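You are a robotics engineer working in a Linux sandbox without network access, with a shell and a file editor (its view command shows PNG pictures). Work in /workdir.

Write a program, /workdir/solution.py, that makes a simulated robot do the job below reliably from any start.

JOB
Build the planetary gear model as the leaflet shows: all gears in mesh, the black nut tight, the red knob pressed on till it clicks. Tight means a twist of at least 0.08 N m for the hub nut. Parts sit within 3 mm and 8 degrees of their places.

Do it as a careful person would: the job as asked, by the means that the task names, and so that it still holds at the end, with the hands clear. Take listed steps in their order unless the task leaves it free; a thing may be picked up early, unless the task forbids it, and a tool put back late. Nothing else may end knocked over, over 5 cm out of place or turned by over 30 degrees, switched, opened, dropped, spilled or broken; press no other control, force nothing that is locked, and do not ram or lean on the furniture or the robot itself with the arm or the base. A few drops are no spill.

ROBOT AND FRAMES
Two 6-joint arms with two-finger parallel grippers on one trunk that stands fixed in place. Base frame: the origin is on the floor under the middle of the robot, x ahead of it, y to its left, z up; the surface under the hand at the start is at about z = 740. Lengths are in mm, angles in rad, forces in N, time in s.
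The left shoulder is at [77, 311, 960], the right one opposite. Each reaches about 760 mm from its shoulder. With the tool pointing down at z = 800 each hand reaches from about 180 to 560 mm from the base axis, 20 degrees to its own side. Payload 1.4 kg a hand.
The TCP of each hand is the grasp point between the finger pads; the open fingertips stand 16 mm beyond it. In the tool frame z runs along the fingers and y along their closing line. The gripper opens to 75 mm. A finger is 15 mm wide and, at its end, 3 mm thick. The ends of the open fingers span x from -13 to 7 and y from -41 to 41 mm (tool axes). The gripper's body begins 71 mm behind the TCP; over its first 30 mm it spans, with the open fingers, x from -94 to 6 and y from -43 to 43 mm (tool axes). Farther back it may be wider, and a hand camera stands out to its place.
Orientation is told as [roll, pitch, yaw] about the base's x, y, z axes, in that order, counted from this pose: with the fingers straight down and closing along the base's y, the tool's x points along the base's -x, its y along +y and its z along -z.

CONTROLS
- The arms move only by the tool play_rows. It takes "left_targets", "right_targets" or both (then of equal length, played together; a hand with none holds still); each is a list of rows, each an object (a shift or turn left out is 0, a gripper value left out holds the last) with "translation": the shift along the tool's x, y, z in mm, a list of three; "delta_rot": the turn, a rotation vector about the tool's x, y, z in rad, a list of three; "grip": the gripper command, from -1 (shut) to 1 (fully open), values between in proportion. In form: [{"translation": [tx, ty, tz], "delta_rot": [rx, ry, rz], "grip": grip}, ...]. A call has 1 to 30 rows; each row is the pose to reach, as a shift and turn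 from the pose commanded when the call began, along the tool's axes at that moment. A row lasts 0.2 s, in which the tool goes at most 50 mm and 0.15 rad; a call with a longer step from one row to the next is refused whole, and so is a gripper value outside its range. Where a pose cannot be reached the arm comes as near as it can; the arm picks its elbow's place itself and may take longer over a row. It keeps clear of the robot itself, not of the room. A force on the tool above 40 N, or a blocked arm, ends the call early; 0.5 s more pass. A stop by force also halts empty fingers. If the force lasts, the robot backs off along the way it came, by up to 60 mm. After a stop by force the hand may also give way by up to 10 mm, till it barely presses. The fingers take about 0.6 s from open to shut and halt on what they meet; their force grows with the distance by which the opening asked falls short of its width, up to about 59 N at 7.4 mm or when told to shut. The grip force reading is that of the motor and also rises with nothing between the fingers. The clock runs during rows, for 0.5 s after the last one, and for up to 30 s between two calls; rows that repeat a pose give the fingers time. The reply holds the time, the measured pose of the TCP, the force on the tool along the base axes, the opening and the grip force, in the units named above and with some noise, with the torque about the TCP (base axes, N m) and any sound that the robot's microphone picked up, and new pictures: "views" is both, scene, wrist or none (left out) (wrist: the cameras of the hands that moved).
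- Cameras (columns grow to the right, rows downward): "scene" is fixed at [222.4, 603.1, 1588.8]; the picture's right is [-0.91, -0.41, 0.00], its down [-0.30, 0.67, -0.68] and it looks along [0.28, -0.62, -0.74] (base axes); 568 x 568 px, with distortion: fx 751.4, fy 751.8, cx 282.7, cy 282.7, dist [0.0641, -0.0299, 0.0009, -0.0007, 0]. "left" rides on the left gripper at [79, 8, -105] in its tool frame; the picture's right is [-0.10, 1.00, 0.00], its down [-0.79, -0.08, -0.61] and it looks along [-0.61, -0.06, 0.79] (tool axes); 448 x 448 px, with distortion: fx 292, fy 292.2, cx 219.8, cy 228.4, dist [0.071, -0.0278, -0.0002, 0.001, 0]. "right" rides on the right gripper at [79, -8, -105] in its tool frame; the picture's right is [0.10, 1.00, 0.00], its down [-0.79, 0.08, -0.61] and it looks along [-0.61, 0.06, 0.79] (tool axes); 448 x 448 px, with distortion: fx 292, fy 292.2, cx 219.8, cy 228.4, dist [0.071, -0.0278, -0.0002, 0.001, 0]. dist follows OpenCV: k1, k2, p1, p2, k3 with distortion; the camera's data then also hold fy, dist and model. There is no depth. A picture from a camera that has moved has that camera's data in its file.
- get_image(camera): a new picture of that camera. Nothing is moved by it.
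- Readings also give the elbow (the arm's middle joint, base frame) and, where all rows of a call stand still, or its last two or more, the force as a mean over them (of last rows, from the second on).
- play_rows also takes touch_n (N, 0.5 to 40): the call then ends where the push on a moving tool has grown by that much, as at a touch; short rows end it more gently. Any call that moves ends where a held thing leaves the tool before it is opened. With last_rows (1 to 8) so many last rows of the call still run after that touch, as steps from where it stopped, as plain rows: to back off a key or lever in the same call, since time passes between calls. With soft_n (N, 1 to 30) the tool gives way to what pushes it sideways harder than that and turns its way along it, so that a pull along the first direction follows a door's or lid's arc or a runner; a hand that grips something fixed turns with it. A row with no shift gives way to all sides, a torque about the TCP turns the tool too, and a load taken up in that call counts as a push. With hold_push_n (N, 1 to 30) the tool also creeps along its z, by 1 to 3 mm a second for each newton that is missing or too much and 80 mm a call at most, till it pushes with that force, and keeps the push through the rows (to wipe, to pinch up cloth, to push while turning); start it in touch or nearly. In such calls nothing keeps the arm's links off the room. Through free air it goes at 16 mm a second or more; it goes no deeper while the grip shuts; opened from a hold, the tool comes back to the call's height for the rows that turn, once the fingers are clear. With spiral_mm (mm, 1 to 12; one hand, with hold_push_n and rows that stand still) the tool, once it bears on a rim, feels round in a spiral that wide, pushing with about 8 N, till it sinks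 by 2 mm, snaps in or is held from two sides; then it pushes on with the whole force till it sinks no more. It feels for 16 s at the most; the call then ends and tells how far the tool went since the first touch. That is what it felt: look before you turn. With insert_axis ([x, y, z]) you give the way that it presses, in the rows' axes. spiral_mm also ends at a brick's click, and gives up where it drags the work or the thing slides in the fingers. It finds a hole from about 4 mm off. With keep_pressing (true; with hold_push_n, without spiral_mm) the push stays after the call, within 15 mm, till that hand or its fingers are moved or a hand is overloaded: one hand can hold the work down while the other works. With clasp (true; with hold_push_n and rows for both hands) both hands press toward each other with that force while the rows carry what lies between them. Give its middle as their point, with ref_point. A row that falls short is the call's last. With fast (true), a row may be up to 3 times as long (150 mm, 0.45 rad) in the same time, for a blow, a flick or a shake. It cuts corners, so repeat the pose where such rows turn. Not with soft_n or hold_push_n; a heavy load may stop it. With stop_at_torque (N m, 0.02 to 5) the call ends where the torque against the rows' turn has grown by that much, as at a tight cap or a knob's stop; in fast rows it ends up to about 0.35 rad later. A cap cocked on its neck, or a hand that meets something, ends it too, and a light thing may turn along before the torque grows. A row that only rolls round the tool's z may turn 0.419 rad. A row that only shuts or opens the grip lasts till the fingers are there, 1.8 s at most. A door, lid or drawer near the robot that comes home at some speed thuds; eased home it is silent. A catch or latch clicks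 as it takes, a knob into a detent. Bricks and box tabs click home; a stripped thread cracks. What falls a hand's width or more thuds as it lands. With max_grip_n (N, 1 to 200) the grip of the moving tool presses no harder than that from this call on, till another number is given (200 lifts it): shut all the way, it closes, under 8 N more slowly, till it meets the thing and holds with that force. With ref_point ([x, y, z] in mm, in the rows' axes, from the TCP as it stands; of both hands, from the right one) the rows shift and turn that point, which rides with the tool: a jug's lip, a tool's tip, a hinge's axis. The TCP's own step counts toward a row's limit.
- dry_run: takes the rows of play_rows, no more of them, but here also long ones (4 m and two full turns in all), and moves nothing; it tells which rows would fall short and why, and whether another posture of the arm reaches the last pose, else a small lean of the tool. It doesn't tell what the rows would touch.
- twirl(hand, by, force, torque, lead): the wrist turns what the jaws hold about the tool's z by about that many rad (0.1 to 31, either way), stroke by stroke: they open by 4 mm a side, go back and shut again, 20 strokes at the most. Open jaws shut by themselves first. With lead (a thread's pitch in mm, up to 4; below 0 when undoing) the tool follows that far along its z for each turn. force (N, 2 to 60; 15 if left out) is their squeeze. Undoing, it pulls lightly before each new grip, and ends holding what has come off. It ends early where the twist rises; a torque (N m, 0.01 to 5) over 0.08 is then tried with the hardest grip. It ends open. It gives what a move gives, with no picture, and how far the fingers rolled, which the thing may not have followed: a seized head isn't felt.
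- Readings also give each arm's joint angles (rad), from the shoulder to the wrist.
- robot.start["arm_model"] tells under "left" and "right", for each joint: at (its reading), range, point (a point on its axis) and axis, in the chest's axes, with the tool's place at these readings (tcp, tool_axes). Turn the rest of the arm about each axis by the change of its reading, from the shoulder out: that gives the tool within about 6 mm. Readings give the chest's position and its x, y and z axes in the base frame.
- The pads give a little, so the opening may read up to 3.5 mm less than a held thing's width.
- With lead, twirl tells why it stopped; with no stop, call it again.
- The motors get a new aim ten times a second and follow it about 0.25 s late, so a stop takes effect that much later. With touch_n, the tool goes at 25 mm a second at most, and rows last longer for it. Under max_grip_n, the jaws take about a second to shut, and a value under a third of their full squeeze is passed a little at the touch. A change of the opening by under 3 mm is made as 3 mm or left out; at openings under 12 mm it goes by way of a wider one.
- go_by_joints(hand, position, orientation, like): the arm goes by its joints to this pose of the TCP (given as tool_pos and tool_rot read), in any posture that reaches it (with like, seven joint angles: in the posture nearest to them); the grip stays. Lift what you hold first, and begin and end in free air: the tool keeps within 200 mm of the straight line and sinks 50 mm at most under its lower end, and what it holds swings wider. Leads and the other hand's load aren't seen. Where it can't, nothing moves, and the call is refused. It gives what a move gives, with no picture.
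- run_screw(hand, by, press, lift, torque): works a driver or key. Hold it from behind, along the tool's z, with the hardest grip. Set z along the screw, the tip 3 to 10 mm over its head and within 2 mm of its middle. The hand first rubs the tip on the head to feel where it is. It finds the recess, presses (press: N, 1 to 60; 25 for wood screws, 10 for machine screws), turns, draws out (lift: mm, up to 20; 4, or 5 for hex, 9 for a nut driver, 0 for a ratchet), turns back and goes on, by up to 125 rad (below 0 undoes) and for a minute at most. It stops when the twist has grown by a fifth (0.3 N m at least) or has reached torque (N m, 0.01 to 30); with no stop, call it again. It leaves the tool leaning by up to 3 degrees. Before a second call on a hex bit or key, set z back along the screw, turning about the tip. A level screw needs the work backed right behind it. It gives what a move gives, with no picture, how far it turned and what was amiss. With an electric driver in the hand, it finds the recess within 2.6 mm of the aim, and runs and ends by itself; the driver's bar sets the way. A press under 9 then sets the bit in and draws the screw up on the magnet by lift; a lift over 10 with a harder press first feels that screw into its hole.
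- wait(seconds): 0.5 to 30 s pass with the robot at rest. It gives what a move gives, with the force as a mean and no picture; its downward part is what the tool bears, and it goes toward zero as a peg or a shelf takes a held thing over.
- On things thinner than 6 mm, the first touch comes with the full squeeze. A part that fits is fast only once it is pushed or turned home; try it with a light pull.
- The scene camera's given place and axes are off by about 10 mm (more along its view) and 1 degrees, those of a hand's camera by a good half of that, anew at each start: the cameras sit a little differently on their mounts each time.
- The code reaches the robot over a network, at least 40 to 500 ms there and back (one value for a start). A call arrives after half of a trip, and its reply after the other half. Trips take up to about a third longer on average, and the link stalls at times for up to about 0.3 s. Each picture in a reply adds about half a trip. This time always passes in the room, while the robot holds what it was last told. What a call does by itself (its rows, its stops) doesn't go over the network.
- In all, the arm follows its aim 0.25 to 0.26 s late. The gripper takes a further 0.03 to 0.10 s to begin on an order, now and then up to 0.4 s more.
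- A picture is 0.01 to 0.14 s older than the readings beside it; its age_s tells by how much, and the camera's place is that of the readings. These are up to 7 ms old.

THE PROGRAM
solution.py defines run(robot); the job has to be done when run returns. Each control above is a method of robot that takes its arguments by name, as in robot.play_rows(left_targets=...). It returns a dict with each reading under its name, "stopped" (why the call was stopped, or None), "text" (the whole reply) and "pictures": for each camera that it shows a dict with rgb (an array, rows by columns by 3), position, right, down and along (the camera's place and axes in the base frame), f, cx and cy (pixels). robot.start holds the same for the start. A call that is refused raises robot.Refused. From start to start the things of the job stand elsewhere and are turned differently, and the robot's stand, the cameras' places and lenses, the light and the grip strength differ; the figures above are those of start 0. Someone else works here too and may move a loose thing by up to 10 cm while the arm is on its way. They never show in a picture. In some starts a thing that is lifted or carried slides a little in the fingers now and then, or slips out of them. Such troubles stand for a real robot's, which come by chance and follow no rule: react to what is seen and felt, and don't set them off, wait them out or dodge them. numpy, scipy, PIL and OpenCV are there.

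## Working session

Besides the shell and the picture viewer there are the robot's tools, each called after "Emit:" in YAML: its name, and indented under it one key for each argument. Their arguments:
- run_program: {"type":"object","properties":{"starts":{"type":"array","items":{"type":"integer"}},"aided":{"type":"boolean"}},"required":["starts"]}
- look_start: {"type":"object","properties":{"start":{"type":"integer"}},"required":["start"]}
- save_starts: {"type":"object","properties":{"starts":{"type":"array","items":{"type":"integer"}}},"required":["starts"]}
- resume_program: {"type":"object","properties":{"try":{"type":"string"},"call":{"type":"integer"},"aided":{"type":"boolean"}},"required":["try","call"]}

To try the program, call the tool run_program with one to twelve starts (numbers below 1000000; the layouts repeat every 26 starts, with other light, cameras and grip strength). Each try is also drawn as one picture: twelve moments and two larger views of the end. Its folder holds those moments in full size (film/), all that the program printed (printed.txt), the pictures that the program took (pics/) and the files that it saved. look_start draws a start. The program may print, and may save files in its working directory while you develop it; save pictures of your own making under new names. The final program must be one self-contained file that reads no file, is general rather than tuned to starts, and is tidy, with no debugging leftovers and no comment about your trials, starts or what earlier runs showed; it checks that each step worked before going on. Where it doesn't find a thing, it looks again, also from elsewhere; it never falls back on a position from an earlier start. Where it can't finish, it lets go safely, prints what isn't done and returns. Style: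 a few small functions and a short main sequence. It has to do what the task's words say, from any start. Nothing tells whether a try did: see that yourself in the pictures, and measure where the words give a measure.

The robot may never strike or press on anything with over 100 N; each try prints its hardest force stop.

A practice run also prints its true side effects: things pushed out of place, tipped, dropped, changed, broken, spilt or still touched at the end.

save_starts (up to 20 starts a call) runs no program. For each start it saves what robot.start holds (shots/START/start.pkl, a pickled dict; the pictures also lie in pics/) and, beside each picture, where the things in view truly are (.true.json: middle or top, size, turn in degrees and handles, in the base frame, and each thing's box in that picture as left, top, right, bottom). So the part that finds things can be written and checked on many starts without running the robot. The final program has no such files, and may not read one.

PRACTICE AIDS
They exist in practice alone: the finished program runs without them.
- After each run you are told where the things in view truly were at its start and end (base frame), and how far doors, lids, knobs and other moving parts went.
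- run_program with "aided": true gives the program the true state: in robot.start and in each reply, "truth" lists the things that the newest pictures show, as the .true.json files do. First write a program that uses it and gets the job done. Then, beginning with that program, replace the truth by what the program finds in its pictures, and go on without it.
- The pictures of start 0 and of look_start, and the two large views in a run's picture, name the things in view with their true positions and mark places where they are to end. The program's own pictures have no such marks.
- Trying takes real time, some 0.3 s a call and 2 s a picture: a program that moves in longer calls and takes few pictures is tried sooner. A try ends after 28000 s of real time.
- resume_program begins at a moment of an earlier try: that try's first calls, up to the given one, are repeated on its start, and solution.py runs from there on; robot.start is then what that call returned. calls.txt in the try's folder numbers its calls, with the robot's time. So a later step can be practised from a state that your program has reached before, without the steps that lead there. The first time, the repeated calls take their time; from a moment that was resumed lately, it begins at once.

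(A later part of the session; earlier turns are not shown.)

Emit:
run_program:
  starts: [8,10,11,15,17,20,23]
  aided: true

```text
start 8: the program ran to its end; ended at 374 s after 184 calls; force stops 0; side effects: none; picture: runs/024_start8/film.png
truly, at the start (base frame, mm): gear base middle [529.0, -158.0, 772.0], turned -18.0 degrees; ball bearing middle [460.0, 112.0, 755.0], turned -90.0 degrees; planet gear middle [386.0, 59.0, 748.0], turned 172.0 degrees; ball bearing middle [460.0, 60.0, 755.0], turned -90.0 degrees; planet gear middle [502.0, 239.0, 748.0], turned 125.0 degrees; ball bearing middle [460.0, 8.0, 755.0], turned -90.0 degrees; planet gear middle [685.0, -23.0, 748.0], turned 74.0 degrees; sun gear middle [365.0, -68.0, 758.0], turned 110.0 degrees; ring gear middle [587.0, -361.0, 747.0], turned -1.0 degrees; three-armed keeper middle [560.0, 109.0, 744.0], turned 75.0 degrees; crank arm middle [377.0, -229.0, 750.0], turned -40.0 degrees; hub nut middle [451.0, -290.0, 747.0], turned -155.0 degrees; crank knob middle [417.0, -438.0, 749.0], turned 122.0 degrees
truly, at the end (base frame, mm): gear base middle [529.0, -158.0, 772.0], turned -18.0 degrees; ball bearing middle [460.0, 112.0, 755.0], turned -90.0 degrees; planet gear middle [386.0, 59.0, 748.0], turned 172.0 degrees; ball bearing middle [460.0, 60.0, 755.0], turned -90.0 degrees; planet gear middle [502.0, 239.0, 748.0], turned 125.0 degrees; ball bearing middle [460.0, 8.0, 755.0], turned -90.0 degrees; planet gear middle [614.0, -46.0, 748.0], turned 79.0 degrees; sun gear middle [365.0, -68.0, 758.0], turned 110.0 degrees; ring gear middle [587.0, -361.0, 747.0], turned -1.0 degrees; three-armed keeper middle [560.0, 109.0, 744.0], turned 75.0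 degrees; crank arm middle [377.0, -229.0, 750.0], turned -40.0 degrees; crank knob middle [359.0, -467.0, 753.0], turned 59.0 degrees
.2   0.8]
 289 c141    notice planet ['0.83'] ['0.52']
 289 c141    noticed 48 planet [668.4  -4.7 749.4] [-0.9 -0.2 -0.8] TRUE-me [  2.6 -19.3  -1.4] foot [740.0, 755.0] tilt 0 yaw 79.0
 289 c141  drag planet right cost 1.78 tilt 0.75
 293 c142     drag from [ 2.5 -0.1  4.6  0.  -0.  -0. ]
 300 c144     drag to [-1.7  2.6 -2.3  0.   0.   0. ]
 302 c146  checkpoint knob
 302 c146  plan knob right [ 390. -420.  740.] cost 3.40 tilt 0.72 rolls [-0.6, 0.9]
 310 c151    notice knob ['0.85', '0.69'] ['0.61', '0.44']
 310 c151    noticed 51 knob [ 428.8 -429.3  750.9] [-1.2 -0.4  1.9] TRUE-me [-11.8  -8.7  -1.9] foot [740.0, 758.0] tilt 90 yaw 122.0
 310 c151  plan knob right [ 401.3 -393.5  748. ] cost 5.67 tilt 0.06 rolls [0.9, -0.7]
 318 c155    notice knob ['0.84', '0.58'] ['0.58', '0.24']
 318 c155    noticed 52 knob [ 429.1 -429.3  751.1] [0.3 0.1 0.3] TRUE-me [-12.1  -8.7  -2.1] foot [740.0, 758.0] tilt 90 yaw 122.0
 322 c156     land [0.2 0.2 1.1] [-0.2 -0.3  0.1] [-1.4  6.2 -6.   4.8  1.8 -0.2] [ 3.2  3.8 -9.4  3.7  1.5  0.9]
 325 c157     sink [ 0.5 -0.2  1.1] [-0.1 -0.1  0.2]
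 326 c158     shut 25.7 26
 332 c161    hold 53 [-0.1  0.7  0.2 -0.3 -0.   0.7] 0.60
 336 c162     put [ 0.9 -0.4 -1.3  0.  -0.   0. ]
 340 c166    notice knob ['0.84', '0.52'] ['0.56', '0.23']
 340 c166    noticed 54 knob [ 387.9 -399.6  748.2] [-2.1  0.4 -0.7] TRUE-me [-9.9 -6.4  0.8] foot [740.0, 758.0] tilt 90 yaw 28.0
 340 c166  checkpoint knob
 340 c166  plan knob right [ 370. -460.  740.] cost 3.70 tilt 0.74 rolls [0.9, 1.0]
 346 c169    notice knob ['0.80', '0.64'] ['0.56', '0.29']
 346 c169    noticed 55 knob [ 388.  -399.5  750.1] [0.1 0.  1.9] TRUE-me [-10.   -6.5  -1.1] foot [740.0, 758.0] tilt 90 yaw 28.0
 346 c169  plan knob right [ 370. -460.  740.] cost 3.57 tilt 0.78 rolls [0.9, 1.0]
 351 c173    notice knob ['0.78', '0.57'] ['0.45', '0.23']
 351 c173    noticed 56 knob [ 388.2 -399.6  749.7] [ 0.2 -0.1 -0.4] TRUE-me [-10.2  -6.4  -0.7] foot [740.0, 758.0] tilt 90 yaw 28.0
 354 c174     land [ 1.5 -0.4  3.5] [-0.4 -0.6 -0.2] [-1.9 13.7 -5.5  7.5  2.3  6.4] [ 4.  -1.7 -7.2  0.7  0.6 -1.6]
 358 c175     sink [ 1.4 -1.3 -0.2] [-0.5 -0.4 -0.1]
 359 c176     shut 17.6 18.8
 365 c179    hold 57 [-0.5  0.7  0.2  0.  -0.1  0.2] 0.54
 369 c180     put [-1.5  0.1 -1.9  0.  -0.  -0. ]
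 373 c184    notice knob ['0.56', '0.75'] ['0.50', '0.41']
 373 c184    noticed 58 knob [ 369.7 -460.2  753.2] [-1.8 -0.2  0.2] TRUE-me [-10.7  -6.8  -0.2] foot [740.0, 766.0] tilt 0 yaw 59.0

start 10: the program ran to its end; ended at 257 s after 135 calls; force stops 0; side effects: none; picture: runs/024_start10/film.png
truly, at the start (base frame, mm): gear base middle [386.0, -43.0, 772.0], turned 106.0 degrees; ball bearing middle [460.0, 212.0, 755.0], turned -90.0 degrees; planet gear middle [511.0, 231.0, 748.0], turned 78.0 degrees; ball bearing middle [460.0, 160.0, 755.0], turned -90.0 degrees; planet gear middle [538.0, -58.0, 748.0], turned -12.0 degrees; ball bearing middle [458.0, 122.0, 752.0], turned -88.0 degrees; planet gear middle [752.0, 192.0, 748.0], turned -100.0 degrees; sun gear middle [370.0, 165.0, 758.0], turned -7.0 degrees; ring gear middle [612.0, -309.0, 747.0], turned 3.0 degrees; three-armed keeper middle [611.0, 179.0, 744.0], turned 90.0 degrees; crank arm middle [508.0, -217.0, 750.0], turned -100.0 degrees; hub nut middle [575.0, -209.0, 747.0], turned 107.0 degrees; crank knob middle [399.0, -290.0, 749.0], turned -49.0 degrees
truly, at the end (base frame, mm): gear base middle [386.0, -43.0, 772.0], turned 106.0 degrees; ball bearing middle [460.0, 212.0, 755.0], turned -90.0 degrees; planet gear middle [511.0, 231.0, 748.0], turned 78.0 degrees; ball bearing middle [460.0, 160.0, 755.0], turned -90.0 degrees; planet gear middle [538.0, -58.0, 748.0], turned -12.0 degrees; ball bearing middle [458.0, 122.0, 752.0], turned -88.0 degrees; planet gear middle [404.0, 293.0, 748.0], turned -132.0 degrees; sun gear middle [370.0, 165.0, 758.0], turned -7.0 degrees; ring gear middle [612.0, -309.0, 747.0], turned 3.0 degrees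; three-armed keeper middle [611.0, 179.0, 744.0], turned 90.0 degrees; crank arm middle [508.0, -217.0, 750.0], turned -100.0 degrees; hub nut middle [575.0, -209.0, 747.0], turned 107.0 degrees; crank knob middle [420.0, -402.0, 753.0], turned 63.0 degrees
697.9 172.9 745.6] [ 3.4  8.1 -4.5] TRUE-me [-3.9 32.1  2.4] foot [740.0, 755.0] tilt 0 yaw -100.0
 168 c90   plan planet left [410. 280. 740.] cost 3.61 tilt 0.72 rolls [-0.0, -0.8]
 173 c95     notice keeper ['0.32'] ['0.65']
 173 c95     noticed 34 keeper [627.  148.9 743.4] [-0.7 -2.2  1.6] TRUE-me [-16.   30.1   0.6] foot [740.0, 749.0] tilt 0 yaw 90.0
 173 c95     notice planet ['0.76', '0.26'] ['0.54', '0.54']
 173 c95     noticed 34 planet [697.1 170.7 747.5] [-0.8 -2.3  1.9] TRUE-me [-3.1 34.3  0.5] foot [740.0, 755.0] tilt 0 yaw -100.0
 177 c96      land [3.5 1.  1.9] [-0.2 -0.8  0.3] [-2.1 -2.2  5.4 10.4 -2.3 -2.6] [ 0.9  0.9 -2.1 -4.1  0.9  1. ]
 180 c97      land [-0.7  0.7 -0.9] [0.1 0.3 0.2] [-0.3 -3.   5.3 -7.7 -2.5 -1. ] [ 1.   2.1 -4.2 -1.1  1.9  1.4]
 183 c98      sink [-1.2  0.2 -3.3] [ 0.2  0.4 -0.2]
 187 c99      sink [1.4 0.6 0.1] [ 0.2 -0.3 -0. ]
 188 c100     shut 38.8 39.7
 198 c105    hold 35 [ 0.7 -0.1  1.4 -0.3  0.1 -0.5] 0.42
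 202 c106     put [-3.   1.7  1.9  0.   0.   0. ]
 206 c110    notice planet ['0.74', '0.35'] ['0.54', '0.54']
 206 c110    noticed 36 planet [412.4 278.6 745.7] [-0.5  0.3 -2.3] TRUE-me [-8.4 14.4  2.3] foot [740.0, 755.0] tilt 0 yaw -132.0
 206 c110  checkpoint knob
 206 c110  plan knob right [ 390. -420.  740.] cost 3.76 tilt 0.72 rolls [-1.2, 0.9]
 219 c116    notice knob ['0.89', '0.67'] ['0.57', '0.29']
 219 c116    noticed 37 knob [ 376.  -307.9  748.8] [-2.6  2.8 -0.1] TRUE-me [23.  17.9  0.2] foot [740.0, 758.0] tilt 90 yaw -49.0
 219 c116  plan knob right [ 390. -420.  740.] cost 3.82 tilt 0.81 rolls [-1.1, 0.9]
 224 c120    notice knob ['0.80', '0.55'] ['0.50', '0.22']
 224 c120    noticed 38 knob [ 375.8 -307.2  748.7] [-0.2  0.7 -0.2] TRUE-me [23.2 17.2  0.3] foot [740.0, 758.0] tilt 90 yaw -49.0
 227 c121     land [5.8 1.3 3.8] [-0.  -1.1  0.1] [-1.8  5.3  8.8  5.5  6.  -2.1] [0. 0. 0. 0. 0. 0.]
 230 c122     land [3.4 0.9 3.1] [-0.2 -0.5  0.4] [-1.9  6.4  5.6  0.6  3.5 -7.9] [ 0.8 -2.6 -2.2 -0.3 -1.4  3.2]
 233 c123     land [2.6 0.4 1.7] [-0.2 -0.4 -0.1] [-1.8  0.   7.9 -4.3  6.4  3. ] [ 1.5 -2.6 -5.4  1.5 -4.   2. ]
 236 c124     sink [ 1.3 -0.9 -0.3] [ 0.4 -0.3 -0.2]
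 237 c125     shut 17.4 18.8
 249 c130    hold 39 [ 0.5 -0.1 -0.7 -0.   0.3 -0.4] 0.60
 252 c131     put [ 0.3  0.2  3.3 -0.  -0.   0. ]
 256 c135    notice knob ['0.59', '0.73'] ['0.46', '0.43']
 256 c135    noticed 40 knob [ 390.7 -421.6  752.3] [ 1.  -1.4 -0.7] TRUE-me [29.3 19.6  0.7] foot [740.0, 766.0] tilt 0 yaw 63.0

start 11: the program ran to its end; ended at 402 s after 222 calls; force stops 0; side effects: none; picture: runs/024_start11/film.png
truly, at the start (base frame, mm): gear base middle [591.0, -135.0, 772.0], turned 130.0 degrees; ball bearing middle [460.0, 112.0, 755.0], turned -90.0 degrees; planet gear middle [352.0, 59.0, 748.0], turned -162.0 degrees; ball bearing middle [460.0, 60.0, 755.0], turned -90.0 degrees; planet gear middle [340.0, -51.0, 748.0], turned 67.0 degrees; ball bearing middle [460.0, 8.0, 755.0], turned -90.0 degrees; planet gear middle [519.0, 190.0, 748.0], turned -179.0 degrees; sun gear middle [730.0, 121.0, 758.0], turned 72.0 degrees; ring gear middle [581.0, -375.0, 747.0], turned -71.0 degrees; three-armed keeper middle [602.0, 80.0, 744.0], turned 90.0 degrees; crank arm middle [374.0, -392.0, 750.0], turned 118.0 degrees; hub nut middle [378.0, -154.0, 747.0], turned -117.0 degrees; crank knob middle [436.0, -360.0, 749.0], turned -171.0 degrees
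truly, at the end (base frame, mm): gear base middle [501.0, -118.0, 772.0], turned 133.0 degrees; planet gear middle [519.0, 190.0, 748.0], turned -179.0 degrees; sun gear middle [737.0, 104.0, 758.0], turned 70.0 degrees; ring gear middle [581.0, -375.0, 747.0], turned -71.0 degrees; three-armed keeper middle [602.0, 80.0, 744.0], turned 90.0 degrees; crank arm middle [374.0, -392.0, 750.0], turned 118.0 degrees; crank knob middle [402.0, 350.0, 753.0], turned -115.0 degrees
.64', '0.29']
 313 c175    noticed 45 knob [ 386.8 -259.5  751.7] [-3.3  0.5  2.8] TRUE-me [ 7.2  8.5 -2.7] foot [740.0, 758.0] tilt 90 yaw -60.0
 313 c175  checkpoint knob
 313 c175  plan knob right [410. 280. 740.] cost 4.04 tilt 0.62 rolls [1.5, 0.0]
 320 c178    notice knob ['0.82', '0.73'] ['0.63', '0.36']
 320 c178    noticed 46 knob [ 388.2 -258.6  750.8] [ 1.5  1.  -1. ] TRUE-me [ 5.8  7.6 -1.8] foot [740.0, 758.0] tilt 90 yaw -60.0
 320 c178  plan knob right [410. 280. 740.] cost 3.84 tilt 0.62 rolls [1.5, 0.0]
 324 c181    notice knob ['0.84', '0.71'] ['0.64', '0.32']
 324 c181    noticed 47 knob [ 387.6 -259.5  751.4] [-0.7 -0.9  0.6] TRUE-me [ 6.4  8.5 -2.4] foot [740.0, 758.0] tilt 90 yaw -60.0
 327 c182     land [2.  0.9 2.1] [-0.4 -0.3  0.1] [-1.9 -0.9  9.2 -8.3  8.   0.6] [ 2.   0.3 -5.7  4.4 -3.6  1.4]
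 330 c183     sink [-2.5 -1.   0.5] [-0.6 -0.1  0.3]
 333 c184     sink [-2.1 -1.2  1. ] [-0.6  0.2  0.2]
 337 c185     sink [-1.1 -0.8  1. ] [-0.4 -0.2  0.2]
 338 c186     shut 17.6 18.8
 348 c191    hold 48 [-1.5  0.2  0.2 -0.   1.4  0.5] 0.65
 352 c192     put [-2.6 -1.2 -1.9 -0.   0.   0. ]
 357 c196    notice knob ['0.57', '0.23'] ['0.23', '0.20']
 357 c196  MISHAP Mishap("the knob isn't where it was") 
 362 c199  checkpoint knob
 374 c205    notice knob ['0.65', '0.83'] ['0.55', '0.26']
 374 c205    noticed 50 knob [414.1 282.8 753.4] [1.5 1.5 0.4] TRUE-me [-7.1  9.2 -0.4] foot [740.0, 766.0] tilt 0 yaw -115.0
 374 c205  plan knob left [410. 340. 740.] cost 0.22 tilt 0.01 rolls [0.0, -0.1]
 378 c208    notice knob ['0.67', '0.84'] ['0.58', '0.30']
 378 c208    noticed 51 knob [412.2 282.1 752.6] [-2.  -0.7 -0.8] TRUE-me [-5.2  9.9  0.4] foot [740.0, 766.0] tilt 0 yaw -115.0
 378 c208  plan knob left [410. 340. 740.] cost 0.23 tilt 0.01 rolls [0.0, -0.1]
 382 c211    notice knob ['0.76', '0.88'] ['0.59', '0.35']
 382 c211    noticed 52 knob [414.7 280.3 752.4] [ 2.5 -1.8 -0.2] TRUE-me [-7.7 11.7  0.6] foot [740.0, 766.0] tilt 0 yaw -115.0
 385 c212     land [-2.1 -0.6  0.8] [ 0.1 -0.  -0.1] [  2.5   8.7 -11.9   3.6  -1.2   0.1] [  2.6   5.4 -14.2   4.2  -2.2   0.3]
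 389 c213     sink [-1.1  0.4  0.6] [ 0.1 -0.3 -0.1]
 390 c214     shut 17.1 18.8
 393 c217    hold 53 [ 0.6 -0.   0.1  0.1  0.1  0. ] 0.57
 397 c218     put [-0.7  0.3  0.9 -0.  -0.  -0. ]
 401 c222    notice knob ['0.75', '0.86'] ['0.61', '0.36']
 401 c222    noticed 54 knob [409.3 340.5 752.1] [-1.5  0.9 -0.9] TRUE-me [-7.3  9.5  0.9] foot [740.0, 766.0] tilt 0 yaw -115.0

start 15: the program ran to its end; ended at 266 s after 145 calls; force stops 0; side effects: none; picture: runs/024_start15/film.png
truly, at the start (base frame, mm): gear base middle [330.0, 13.0, 772.0], turned -133.0 degrees; ball bearing middle [460.0, 312.0, 755.0], turned -90.0 degrees; planet gear middle [349.0, 341.0, 748.0], turned -35.0 degrees; ball bearing middle [460.0, 260.0, 755.0], turned -90.0 degrees; planet gear middle [768.0, 349.0, 748.0], turned 148.0 degrees; ball bearing middle [460.0, 208.0, 755.0], turned -90.0 degrees; planet gear middle [303.0, 184.0, 748.0], turned -161.0 degrees; sun gear middle [625.0, 376.0, 758.0], turned -161.0 degrees; ring gear middle [646.0, -175.0, 747.0], turned -1.0 degrees; three-armed keeper middle [581.0, 221.0, 744.0], turned 99.0 degrees; crank arm middle [381.0, -135.0, 750.0], turned -169.0 degrees; hub nut middle [551.0, -49.0, 747.0], turned 133.0 degrees; crank knob middle [525.0, -224.0, 749.0], turned -174.0 degrees
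truly, at the end (base frame, mm): gear base middle [330.0, 13.0, 772.0], turned -133.0 degrees; ball bearing middle [460.0, 312.0, 755.0], turned -90.0 degrees; planet gear middle [349.0, 341.0, 748.0], turned -35.0 degrees; ball bearing middle [460.0, 260.0, 755.0], turned -90.0 degrees; planet gear middle [397.0, 441.0, 748.0], turned 135.0 degrees; ball bearing middle [460.0, 208.0, 755.0], turned -90.0 degrees; planet gear middle [303.0, 184.0, 748.0], turned -161.0 degrees; sun gear middle [625.0, 376.0, 758.0], turned -161.0 degrees; ring gear middle [646.0, -175.0, 747.0], turned -1.0 degrees; three-armed keeper middle [581.0, 221.0, 744.0], turned 99.0 degrees; crank arm middle [381.0, -135.0, 750.0], turned -169.0 degrees; hub nut middle [551.0, -49.0, 747.0], turned 133.0 degrees; crank knob middle [408.0, -300.0, 753.0], turned -93.0 degrees
8      put [-1.5 -0.3  1.4  0.   0.  -0. ]
 185 c102    notice planet ['0.74', '0.35'] ['0.54', '0.54']
 185 c102    noticed 35 planet [392.2 441.  746.4] [ 0.7  0.7 -1.6] TRUE-me [ 4.8 -0.   1.6] foot [740.0, 755.0] tilt 0 yaw 135.0
 185 c102  checkpoint knob
 185 c102  plan knob right [ 396.5 -271.3  748. ] cost 5.31 tilt 0.00 rolls [-1.1, 0.4]
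 197 c107    notice knob ['0.86', '0.60'] ['0.64', '0.34']
 197 c107    noticed 36 knob [ 527.9 -222.7  747.5] [ 3.7  1.  -1.4] TRUE-me [-2.9 -1.3  1.5] foot [740.0, 758.0] tilt 90 yaw -174.0
 197 c107  plan knob right [ 396.5 -271.3  748. ] cost 5.73 tilt 0.07 rolls [-1.5, 0.4]
 202 c111    notice knob ['0.84', '0.54'] ['0.71', '0.28']
 202 c111    noticed 37 knob [ 527.6 -222.   747.6] [-0.3  0.7  0.1] TRUE-me [-2.6 -2.   1.4] foot [740.0, 758.0] tilt 90 yaw -174.0
 205 c112     land [ 0.7  1.4 -0.7] [-0.2 -0.   0.2] [-4.  -5.3  7.9 -2.4  3.2  1.2] [ 1.6  2.1 -3.2  0.9 -1.3 -0.5]
 208 c113     sink [ 0.2 -0.  -1.1] [0.2 0.1 0. ]
 209 c114     shut 25.6 26
 219 c119    hold 38 [-0.3 -0.1 -0.4  0.1 -0.1 -2.7] 0.65
 223 c120     put [ 3.   1.4  1.   0.  -0.   0. ]
 227 c124    notice knob ['0.85', '0.58'] ['0.64', '0.23']
 227 c124    noticed 39 knob [ 385.4 -261.   748.3] [-4.6 -0.9 -0.6] TRUE-me [0.6 1.  0.7] foot [740.0, 758.0] tilt 90 yaw -64.0
 227 c124  checkpoint knob
 227 c124  plan knob right [ 410. -300.  740.] cost 3.70 tilt 0.76 rolls [-1.5, -1.0]
 233 c127    notice knob ['0.87', '0.64'] ['0.56', '0.26']
 233 c127    noticed 40 knob [ 390.2 -262.4  747.8] [ 4.8 -1.5 -0.5] TRUE-me [-4.2  2.4  1.2] foot [740.0, 758.0] tilt 90 yaw -64.0
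 233 c127  plan knob right [ 410. -300.  740.] cost 4.27 tilt 0.81 rolls [-1.5, -1.0]
 237 c131    notice knob ['0.76', '0.54'] ['0.48', '0.23']
 237 c131    noticed 41 knob [ 389.7 -262.   748. ] [-0.5  0.4  0.2] TRUE-me [-3.7  2.   1. ] foot [740.0, 758.0] tilt 90 yaw -64.0
 240 c132     land [2.9 0.5 2.8] [-0.2 -0.7  0.3] [-1.6  6.1  1.2  5.9  8.7 -5.5] [ 2.2 -0.3 -3.7 -1.4 -4.7  1.7]
 243 c133     land [2.6 0.5 2.6] [-0.1 -0.5 -0. ] [-0.5  3.4  6.8 -4.3  5.5  1.4] [ 2.4 -1.7 -6.4  0.3 -6.9  1.2]
 246 c134     sink [ 1.  -0.5 -0.7] [ 0.3 -0.1 -0.1]
 247 c135     shut 18.1 18.8
 257 c140    hold 42 [ 0.5 -0.  -1.  -0.  -0.1 -0.6] 0.60
 261 c141     put [-0.2  0.8  0.4  0.  -0.  -0. ]
 265 c145    notice knob ['0.58', '0.79'] ['0.61', '0.36']
 265 c145    noticed 43 knob [ 409.5 -300.1  750.5] [-0.6  0.7 -2.5] TRUE-me [-1.5  0.1  2.5] foot [740.0, 766.0] tilt 0 yaw -93.0

start 17: the program ran to its end; ended at 292 s after 150 calls; force stops 0; side effects: none; picture: runs/024_start17/film.png
truly, at the start (base frame, mm): gear base middle [356.0, -206.0, 772.0], turned -2.0 degrees; ball bearing middle [460.0, 162.0, 755.0], turned -91.0 degrees; planet gear middle [761.0, 208.0, 748.0], turned -29.0 degrees; ball bearing middle [460.0, 110.0, 755.0], turned -90.0 degrees; planet gear middle [681.0, -45.0, 748.0], turned 145.0 degrees; ball bearing middle [460.0, 58.0, 755.0], turned -90.0 degrees; planet gear middle [391.0, 138.0, 748.0], turned 72.0 degrees; sun gear middle [534.0, 19.0, 758.0], turned -148.0 degrees; ring gear middle [559.0, -147.0, 747.0], turned 0.0 degrees; three-armed keeper middle [542.0, 150.0, 744.0], turned 86.0 degrees; crank arm middle [611.0, -403.0, 750.0], turned -115.0 degrees; hub nut middle [323.0, 48.0, 747.0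], turned 57.0 degrees; crank knob middle [501.0, -314.0, 749.0], turned 101.0 degrees
truly, at the end (base frame, mm): gear base middle [303.0, -247.0, 772.0], turned -3.0 degrees; ball bearing middle [460.0, 162.0, 755.0], turned -91.0 degrees; planet gear middle [405.0, 278.0, 748.0], turned -75.0 degrees; ball bearing middle [460.0, 110.0, 755.0], turned -90.0 degrees; planet gear middle [681.0, -45.0, 748.0], turned 145.0 degrees; ball bearing middle [460.0, 58.0, 755.0], turned -90.0 degrees; planet gear middle [391.0, 138.0, 748.0], turned 72.0 degrees; sun gear middle [534.0, 19.0, 758.0], turned -148.0 degrees; ring gear middle [559.0, -147.0, 747.0], turned 0.0 degrees; three-armed keeper middle [542.0, 150.0, 744.0], turned 86.0 degrees; crank arm middle [611.0, -403.0, 750.0], turned -115.0 degrees; hub nut middle [323.0, 48.0, 747.0], turned 57.0 degrees; crank knob middle [385.0, -490.0, 753.0], turned -120.0 degrees
e planet ['0.49', '0.64', '0.36'] ['0.51', '0.39']
 206 c107    noticed 35 planet [408.7 280.4 741.8] [ 0.7  0.7 -6.2] TRUE-me [-3.7 -2.4  6.2] foot [740.0, 755.0] tilt 0 yaw -75.0
 206 c107  checkpoint knob
 206 c107  plan knob right [ 370. -460.  740.] cost 3.85 tilt 0.72 rolls [-1.3, 1.0]
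 218 c113    notice knob ['0.88', '0.70'] ['0.66', '0.43']
 218 c113    noticed 36 knob [ 508.  -319.7  750.3] [-0.6  0.4  1.4] TRUE-me [-7.   5.7 -1.3] foot [740.0, 758.0] tilt 90 yaw 101.0
 218 c113  plan knob right [ 381.3 -453.5  748. ] cost 5.80 tilt 0.06 rolls [0.2, -0.5]
 226 c117    notice knob ['0.83', '0.56'] ['0.62', '0.33']
 226 c117    noticed 37 knob [ 508.7 -320.   749.1] [ 0.7 -0.3 -1.1] TRUE-me [-7.7  6.  -0.1] foot [740.0, 758.0] tilt 90 yaw 101.0
 229 c118     land [ 0.7  0.5 -1.2] [ 0.1 -0.  -0. ] [-0.7 -5.2  5.4 -0.2 -1.3  0.8] [ 0.3  2.1 -2.2  0.1  0.5 -0.3]
 232 c119     sink [ 0.5  0.5 -0.2] [-0.   0.1 -0. ]
 233 c120     shut 25.4 26
 242 c125    hold 38 [ 0.7  0.5 -0.6 -0.2 -0.   2.2] 0.61
 246 c126     put [ 2.4 -1.  -1.7 -0.  -0.   0. ]
 250 c130    notice knob ['0.84', '0.54'] ['0.64', '0.33']
 250 c130    noticed 39 knob [ 367.  -458.4  749. ] [-3.1  1.6  0.1] TRUE-me [-6.   7.4  0. ] foot [740.0, 758.0] tilt 90 yaw 32.0
 250 c130  checkpoint knob
 250 c130  plan knob right [ 390. -500.  740.] cost 3.85 tilt 0.69 rolls [1.1, -1.0]
 257 c133    notice knob ['0.75', '0.64'] ['0.56', '0.34']
 257 c133    noticed 40 knob [ 367.3 -459.5  749.6] [ 0.3 -1.1  0.7] TRUE-me [-6.3  8.5 -0.6] foot [740.0, 758.0] tilt 90 yaw 32.0
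 257 c133  plan knob right [ 390. -500.  740.] cost 3.91 tilt 0.79 rolls [1.2, -1.0]
 261 c137    notice knob ['0.74', '0.53'] ['0.48', '0.26']
 261 c137    noticed 41 knob [ 370.1 -459.   748. ] [ 2.8  0.5 -1.6] TRUE-me [-9.1  8.   1. ] foot [740.0, 758.0] tilt 90 yaw 32.0
 265 c138     land [ 2.5 -2.6  3. ] [-0.2  0.  -0.3] [-1.1  4.4 12.1 -9.7  5.   6.3] [ 0.7  0.3 -7.   4.  -1.5 -2.9]
 268 c139     land [ 1.1 -0.3  1.7] [-0.6 -0.5  0.2] [-1.9  7.9 -6.2  9.5  0.5 -3.2] [ 1.5 -2.8 -4.5  0.2 -1.6 -1.6]
 271 c140     sink [ 1.7 -1.4 -1.6] [-0.5 -0.2  0.1]
 274 c141     sink [ 1.4 -1.3 -1.4] [-0.3 -0.   0.1]
 275 c142     shut 17.6 18.8
 283 c145    hold 42 [ 0.5  0.7 -0.7 -0.   0.8  0.4] 0.54
 287 c146     put [ 0.4  0.1 -3.2 -0.  -0.   0. ]
 291 c150    notice knob ['0.58', '0.78'] ['0.64', '0.53']
 291 c150    noticed 43 knob [ 390.5 -498.3  754.1] [0.9 1.7 1.1] TRUE-me [-5.5  8.3 -1.1] foot [740.0, 766.0] tilt 0 yaw -120.0

start 20: the program ran to its end; ended at 268 s after 128 calls; force stops 0; side effects: none; picture: runs/024_start20/film.png
truly, at the start (base frame, mm): gear base middle [428.0, -72.0, 772.0], turned 83.0 degrees; ball bearing middle [460.0, 162.0, 755.0], turned -90.0 degrees; planet gear middle [750.0, 173.0, 748.0], turned -104.0 degrees; ball bearing middle [460.0, 110.0, 755.0], turned -90.0 degrees; planet gear middle [684.0, -49.0, 748.0], turned -112.0 degrees; ball bearing middle [460.0, 58.0, 755.0], turned -90.0 degrees; planet gear middle [624.0, -153.0, 748.0], turned 97.0 degrees; sun gear middle [596.0, 229.0, 758.0], turned -68.0 degrees; ring gear middle [569.0, -274.0, 747.0], turned 69.0 degrees; three-armed keeper middle [599.0, 102.0, 744.0], turned 120.0 degrees; crank arm middle [416.0, -203.0, 750.0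], turned 16.0 degrees; hub nut middle [433.0, -377.0, 747.0], turned 49.0 degrees; crank knob middle [362.0, -361.0, 749.0], turned 82.0 degrees
truly, at the end (base frame, mm): gear base middle [428.0, -72.0, 772.0], turned 83.0 degrees; ball bearing middle [460.0, 162.0, 755.0], turned -90.0 degrees; planet gear middle [370.0, 194.0, 748.0], turned -132.0 degrees; ball bearing middle [460.0, 110.0, 755.0], turned -90.0 degrees; planet gear middle [684.0, -49.0, 748.0], turned -112.0 degrees; ball bearing middle [460.0, 58.0, 755.0], turned -90.0 degrees; planet gear middle [624.0, -153.0, 748.0], turned 97.0 degrees; sun gear middle [596.0, 229.0, 758.0], turned -68.0 degrees; ring gear middle [569.0, -274.0, 747.0], turned 69.0 degrees; three-armed keeper middle [599.0, 102.0, 744.0], turned 120.0 degrees; crank arm middle [416.0, -203.0, 750.0], turned 16.0 degrees; hub nut middle [433.0, -377.0, 747.0], turned 49.0 degrees; crank knob middle [274.0, 91.0, 753.0], turned -87.0 degrees
]
 170 c87     notice keeper ['0.06'] ['0.28']
 170 c87     notice planet ['0.89'] ['0.57']
 170 c87     noticed 33 planet [669.4 154.  753.1] [-5.1 -1.1  2.3] TRUE-me [-2.4 32.  -5.1] foot [740.0, 755.0] tilt 0 yaw -102.0
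 174 c88      land [3.9 0.2 9.1] [-0.3 -0.7  0.2] [ -2.1   3.7  23.9 -14.5   0.7  -1.6] [0. 0. 0. 0. 0. 0.]
 177 c89      land [3.3 0.1 6.3] [-0.2 -0.5  0.2] [ -1.7  -0.9  22.9 -11.9   0.6  -2. ] [0. 0. 0. 0. 0. 0.]
 180 c90      land [3.5 0.6 2.8] [-0.2 -0.6  0.4] [-2.  -3.4 13.3  1.6 -2.3 -3.5] [ 0.8  1.3 -5.3 -0.6  0.9  1.4]
 183 c91      sink [-1.5  0.3 -3.1] [0.  0.3 0.2]
 187 c92      sink [ 0.2  0.9 -1.9] [ 0.  -0.   0.1]
 188 c93      shut 38.8 39.7
 199 c98     hold 34 [-0.9  0.1  2.1 -0.  -0.4 -0.6] 0.47
 203 c99      put [-1.9  1.8  2.7  0.   0.   0. ]
 207 c103    notice planet ['0.76', '0.31'] ['0.56', '0.55']
 207 c103    noticed 35 planet [391.5 177.8 744.9] [-0.4 -0.4 -3.1] TRUE-me [-21.5  16.2   3.1] foot [740.0, 755.0] tilt 0 yaw -132.0
 207 c103  checkpoint knob
 207 c103  plan knob right [290.  80. 740.] cost 4.46 tilt 0.68 rolls [1.1, 0.5]
 221 c108    notice nut ['0.76'] ['0.48']
 221 c108    noticed 36 nut [ 423.8 -392.9  745.8] [-3.7  3.6 -1.7] TRUE-me [ 9.2 15.9  1.2] foot [740.0, 755.0] tilt 0 yaw 49.0
 221 c108    notice knob ['0.79', '0.74'] ['0.72', '0.45']
 221 c108    noticed 36 knob [ 353.3 -374.   750.4] [-5.9  5.8  1.5] TRUE-me [ 8.7 13.  -1.4] foot [740.0, 758.0] tilt 90 yaw 82.0
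 221 c108  plan knob right [290.  80. 740.] cost 4.39 tilt 0.71 rolls [-0.9, 0.5]
 232 c113    notice nut ['0.82'] ['0.57']
 232 c113    noticed 37 nut [ 421.  -393.   743.4] [-2.8 -0.1 -2.4] TRUE-me [12.  16.   3.6] foot [740.0, 755.0] tilt 0 yaw 49.0
 232 c113    notice knob ['0.82', '0.72'] ['0.65', '0.40']
 232 c113    noticed 37 knob [ 350.4 -373.8  746.1] [-2.8  0.1 -4.3] TRUE-me [11.6 12.8  2.9] foot [740.0, 758.0] tilt 90 yaw 82.0
 235 c114     land [-1.5  1.2  0.2] [0.1 0.4 0.1] [-0.9  2.  -4.5 -3.1  2.6  1. ] [ 0.3 -0.8  1.8  1.2 -1.1 -0.4]
 238 c115     sink [ 0.  -0.2 -3.8] [-0.4 -0.2  0.3]
 242 c116     sink [ 0.3  0.1 -3.7] [-0.3 -0.4  0.3]
 245 c117     sink [ 0.8  0.4 -3.4] [-0.4 -0.6  0.2]
 246 c118     shut 17.6 18.8
 259 c123    hold 38 [-0.2  0.2  0.4 -0.1  1.7  0.9] 0.53
 262 c124     put [-2.3 -4.1 -2.3 -0.   0.   0. ]
 267 c128    notice knob ['0.46', '0.54'] ['0.36', '0.21']
 267 c128    noticed 39 knob [295.7  94.2 751.1] [ 3.4 10.1 -1.9] TRUE-me [-21.7  -3.2   1.9] foot [740.0, 766.0] tilt 0 yaw -87.0

start 23: the program ran to its end; ended at 320 s after 157 calls; force stops 0; side effects: none; picture: runs/024_start23/film.png
truly, at the start (base frame, mm): gear base middle [525.0, -2.0, 772.0], turned -94.0 degrees; ball bearing middle [460.0, 212.0, 755.0], turned -90.0 degrees; planet gear middle [641.0, 289.0, 748.0], turned 125.0 degrees; ball bearing middle [460.0, 160.0, 755.0], turned -90.0 degrees; planet gear middle [688.0, 0.0, 748.0], turned -124.0 degrees; ball bearing middle [460.0, 108.0, 755.0], turned -90.0 degrees; planet gear middle [335.0, 113.0, 748.0], turned -63.0 degrees; sun gear middle [501.0, 326.0, 758.0], turned 127.0 degrees; ring gear middle [576.0, -231.0, 747.0], turned 62.0 degrees; three-armed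 keeper middle [598.0, 174.0, 744.0], turned 92.0 degrees; crank arm middle [333.0, -104.0, 750.0], turned 157.0 degrees; hub nut middle [442.0, -151.0, 747.0], turned 145.0 degrees; crank knob middle [420.0, -95.0, 749.0], turned 94.0 degrees
truly, at the end (base frame, mm): gear base middle [568.0, -41.0, 772.0], turned -91.0 degrees; ball bearing middle [460.0, 212.0, 755.0], turned -90.0 degrees; planet gear middle [641.0, 289.0, 748.0], turned 125.0 degrees; ball bearing middle [460.0, 160.0, 755.0], turned -90.0 degrees; planet gear middle [684.0, 1.0, 748.0], turned -124.0 degrees; sun gear middle [501.0, 326.0, 758.0], turned 127.0 degrees; ring gear middle [576.0, -231.0, 747.0], turned 62.0 degrees; three-armed keeper middle [598.0, 174.0, 744.0], turned 92.0 degrees; crank arm middle [333.0, -104.0, 750.0], turned 157.0 degrees; hub nut middle [442.0, -151.0, 747.0], turned 145.0 degrees; crank knob middle [366.0, 465.0, 753.0], turned -49.0 degrees
ilt 0 yaw 145.0
 240 c119    notice knob ['0.83', '0.76'] ['0.66', '0.47']
 240 c119    noticed 42 knob [ 411.1 -101.5  750.9] [ 1.3 -2.   1.9] TRUE-me [ 8.9  6.5 -1.9] foot [740.0, 758.0] tilt 90 yaw 94.0
 240 c119  plan knob left [396.5 431.3 748. ] cost 7.88 tilt 0.45 rolls [0.9, -0.9]
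 248 c123    base 43 [-5.6 -0.1  1.7  0.  -0.   1.3] 0.48
 248 c123    notice nut ['0.87', '0.31', '0.27'] ['0.65', '0.65']
 248 c123    noticed 43 nut [ 432.3 -157.7  749.3] [ 0.1  0.1 -0.6] TRUE-me [ 9.7  6.7 -2.3] foot [740.0, 755.0] tilt 0 yaw 145.0
 248 c123    notice knob ['0.82', '0.44'] ['0.64', '0.29']
 248 c123    noticed 43 knob [ 410.2 -100.9  751.4] [-0.8  0.5  0.5] TRUE-me [ 9.8  5.9 -2.4] foot [740.0, 758.0] tilt 90 yaw 94.0
 251 c124     land [ 1.2  0.9 -1.1] [ 0.  -0.   0.2] [-2.5 -3.   1.4  1.  -0.9 -0.7] [ 1.   1.2 -0.5 -0.4  0.4  0.3]
 255 c125     sink [ 1.2  0.3 -0.8] [ 0.   0.1 -0.2]
 257 c126     shut 25.5 26
 267 c131    hold 44 [ 0.3 -0.3 -0.5 -0.1 -0.   1.8] 0.67
 271 c132     put [ 4.8  1.2 -0.7  0.  -0.  -0. ]
 275 c136    notice knob ['0.84', '0.46'] ['0.72', '0.28']
 275 c136    noticed 45 knob [385.7 416.2 750. ] [-4.3 -3.8  1. ] TRUE-me [-2.7  3.8 -1. ] foot [740.0, 758.0] tilt 90 yaw 63.0
 275 c136  checkpoint knob
 275 c136  plan knob left [370. 460. 740.] cost 3.82 tilt 0.79 rolls [0.8, -1.0]
 281 c139    notice knob ['0.74', '0.61'] ['0.62', '0.27']
 281 c139    noticed 46 knob [386.2 416.2 749.7] [ 0.5  0.  -0.3] TRUE-me [-3.2  3.8 -0.7] foot [740.0, 758.0] tilt 90 yaw 63.0
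 281 c139  plan knob left [370. 460. 740.] cost 3.66 tilt 0.80 rolls [0.8, -1.0]
 286 c143    notice knob ['0.73', '0.53'] ['0.55', '0.25']
 286 c143    noticed 47 knob [386.7 416.3 749.6] [ 0.5  0.1 -0.1] TRUE-me [-3.7  3.7 -0.6] foot [740.0, 758.0] tilt 90 yaw 63.0
 290 c144     land [4.4 0.1 3.9] [-0.  -0.7 -0.2] [-0.3  8.9  7.4 -2.   2.9  3.5] [ 1.1 -2.4 -3.5  0.4 -0.8 -1.1]
 293 c145     land [1.8 0.6 2. ] [ 0.  -0.4 -0.1] [-2.1  5.4  1.3  2.5  2.2  3.9] [ 1.9 -4.5 -4.  -0.6 -1.7 -2.7]
 296 c146     sink [ 2.7  0.2 -0.6] [-0.1 -0.4 -0. ]
 299 c147     sink [ 2.4  0.2 -0.7] [-0.  -0.5 -0. ]
 302 c148     sink [ 2.6  0.5 -0.7] [ 0.1 -0.3  0. ]
 303 c149     shut 17.4 18.8
 311 c152    hold 48 [-0.9 -0.2 -0.3 -0.  -0.5 -0.4] 0.56
 315 c153     put [ 0.1 -0.9 -2.2 -0.  -0.   0. ]
 319 c157    notice knob ['0.56', '0.82'] ['0.66', '0.39']
 319 c157    noticed 49 knob [369.8 461.8 754.7] [-0.1  0.9  1.7] TRUE-me [-3.8  3.2 -1.7] foot [740.0, 766.0] tilt 0 yaw -49.0
```

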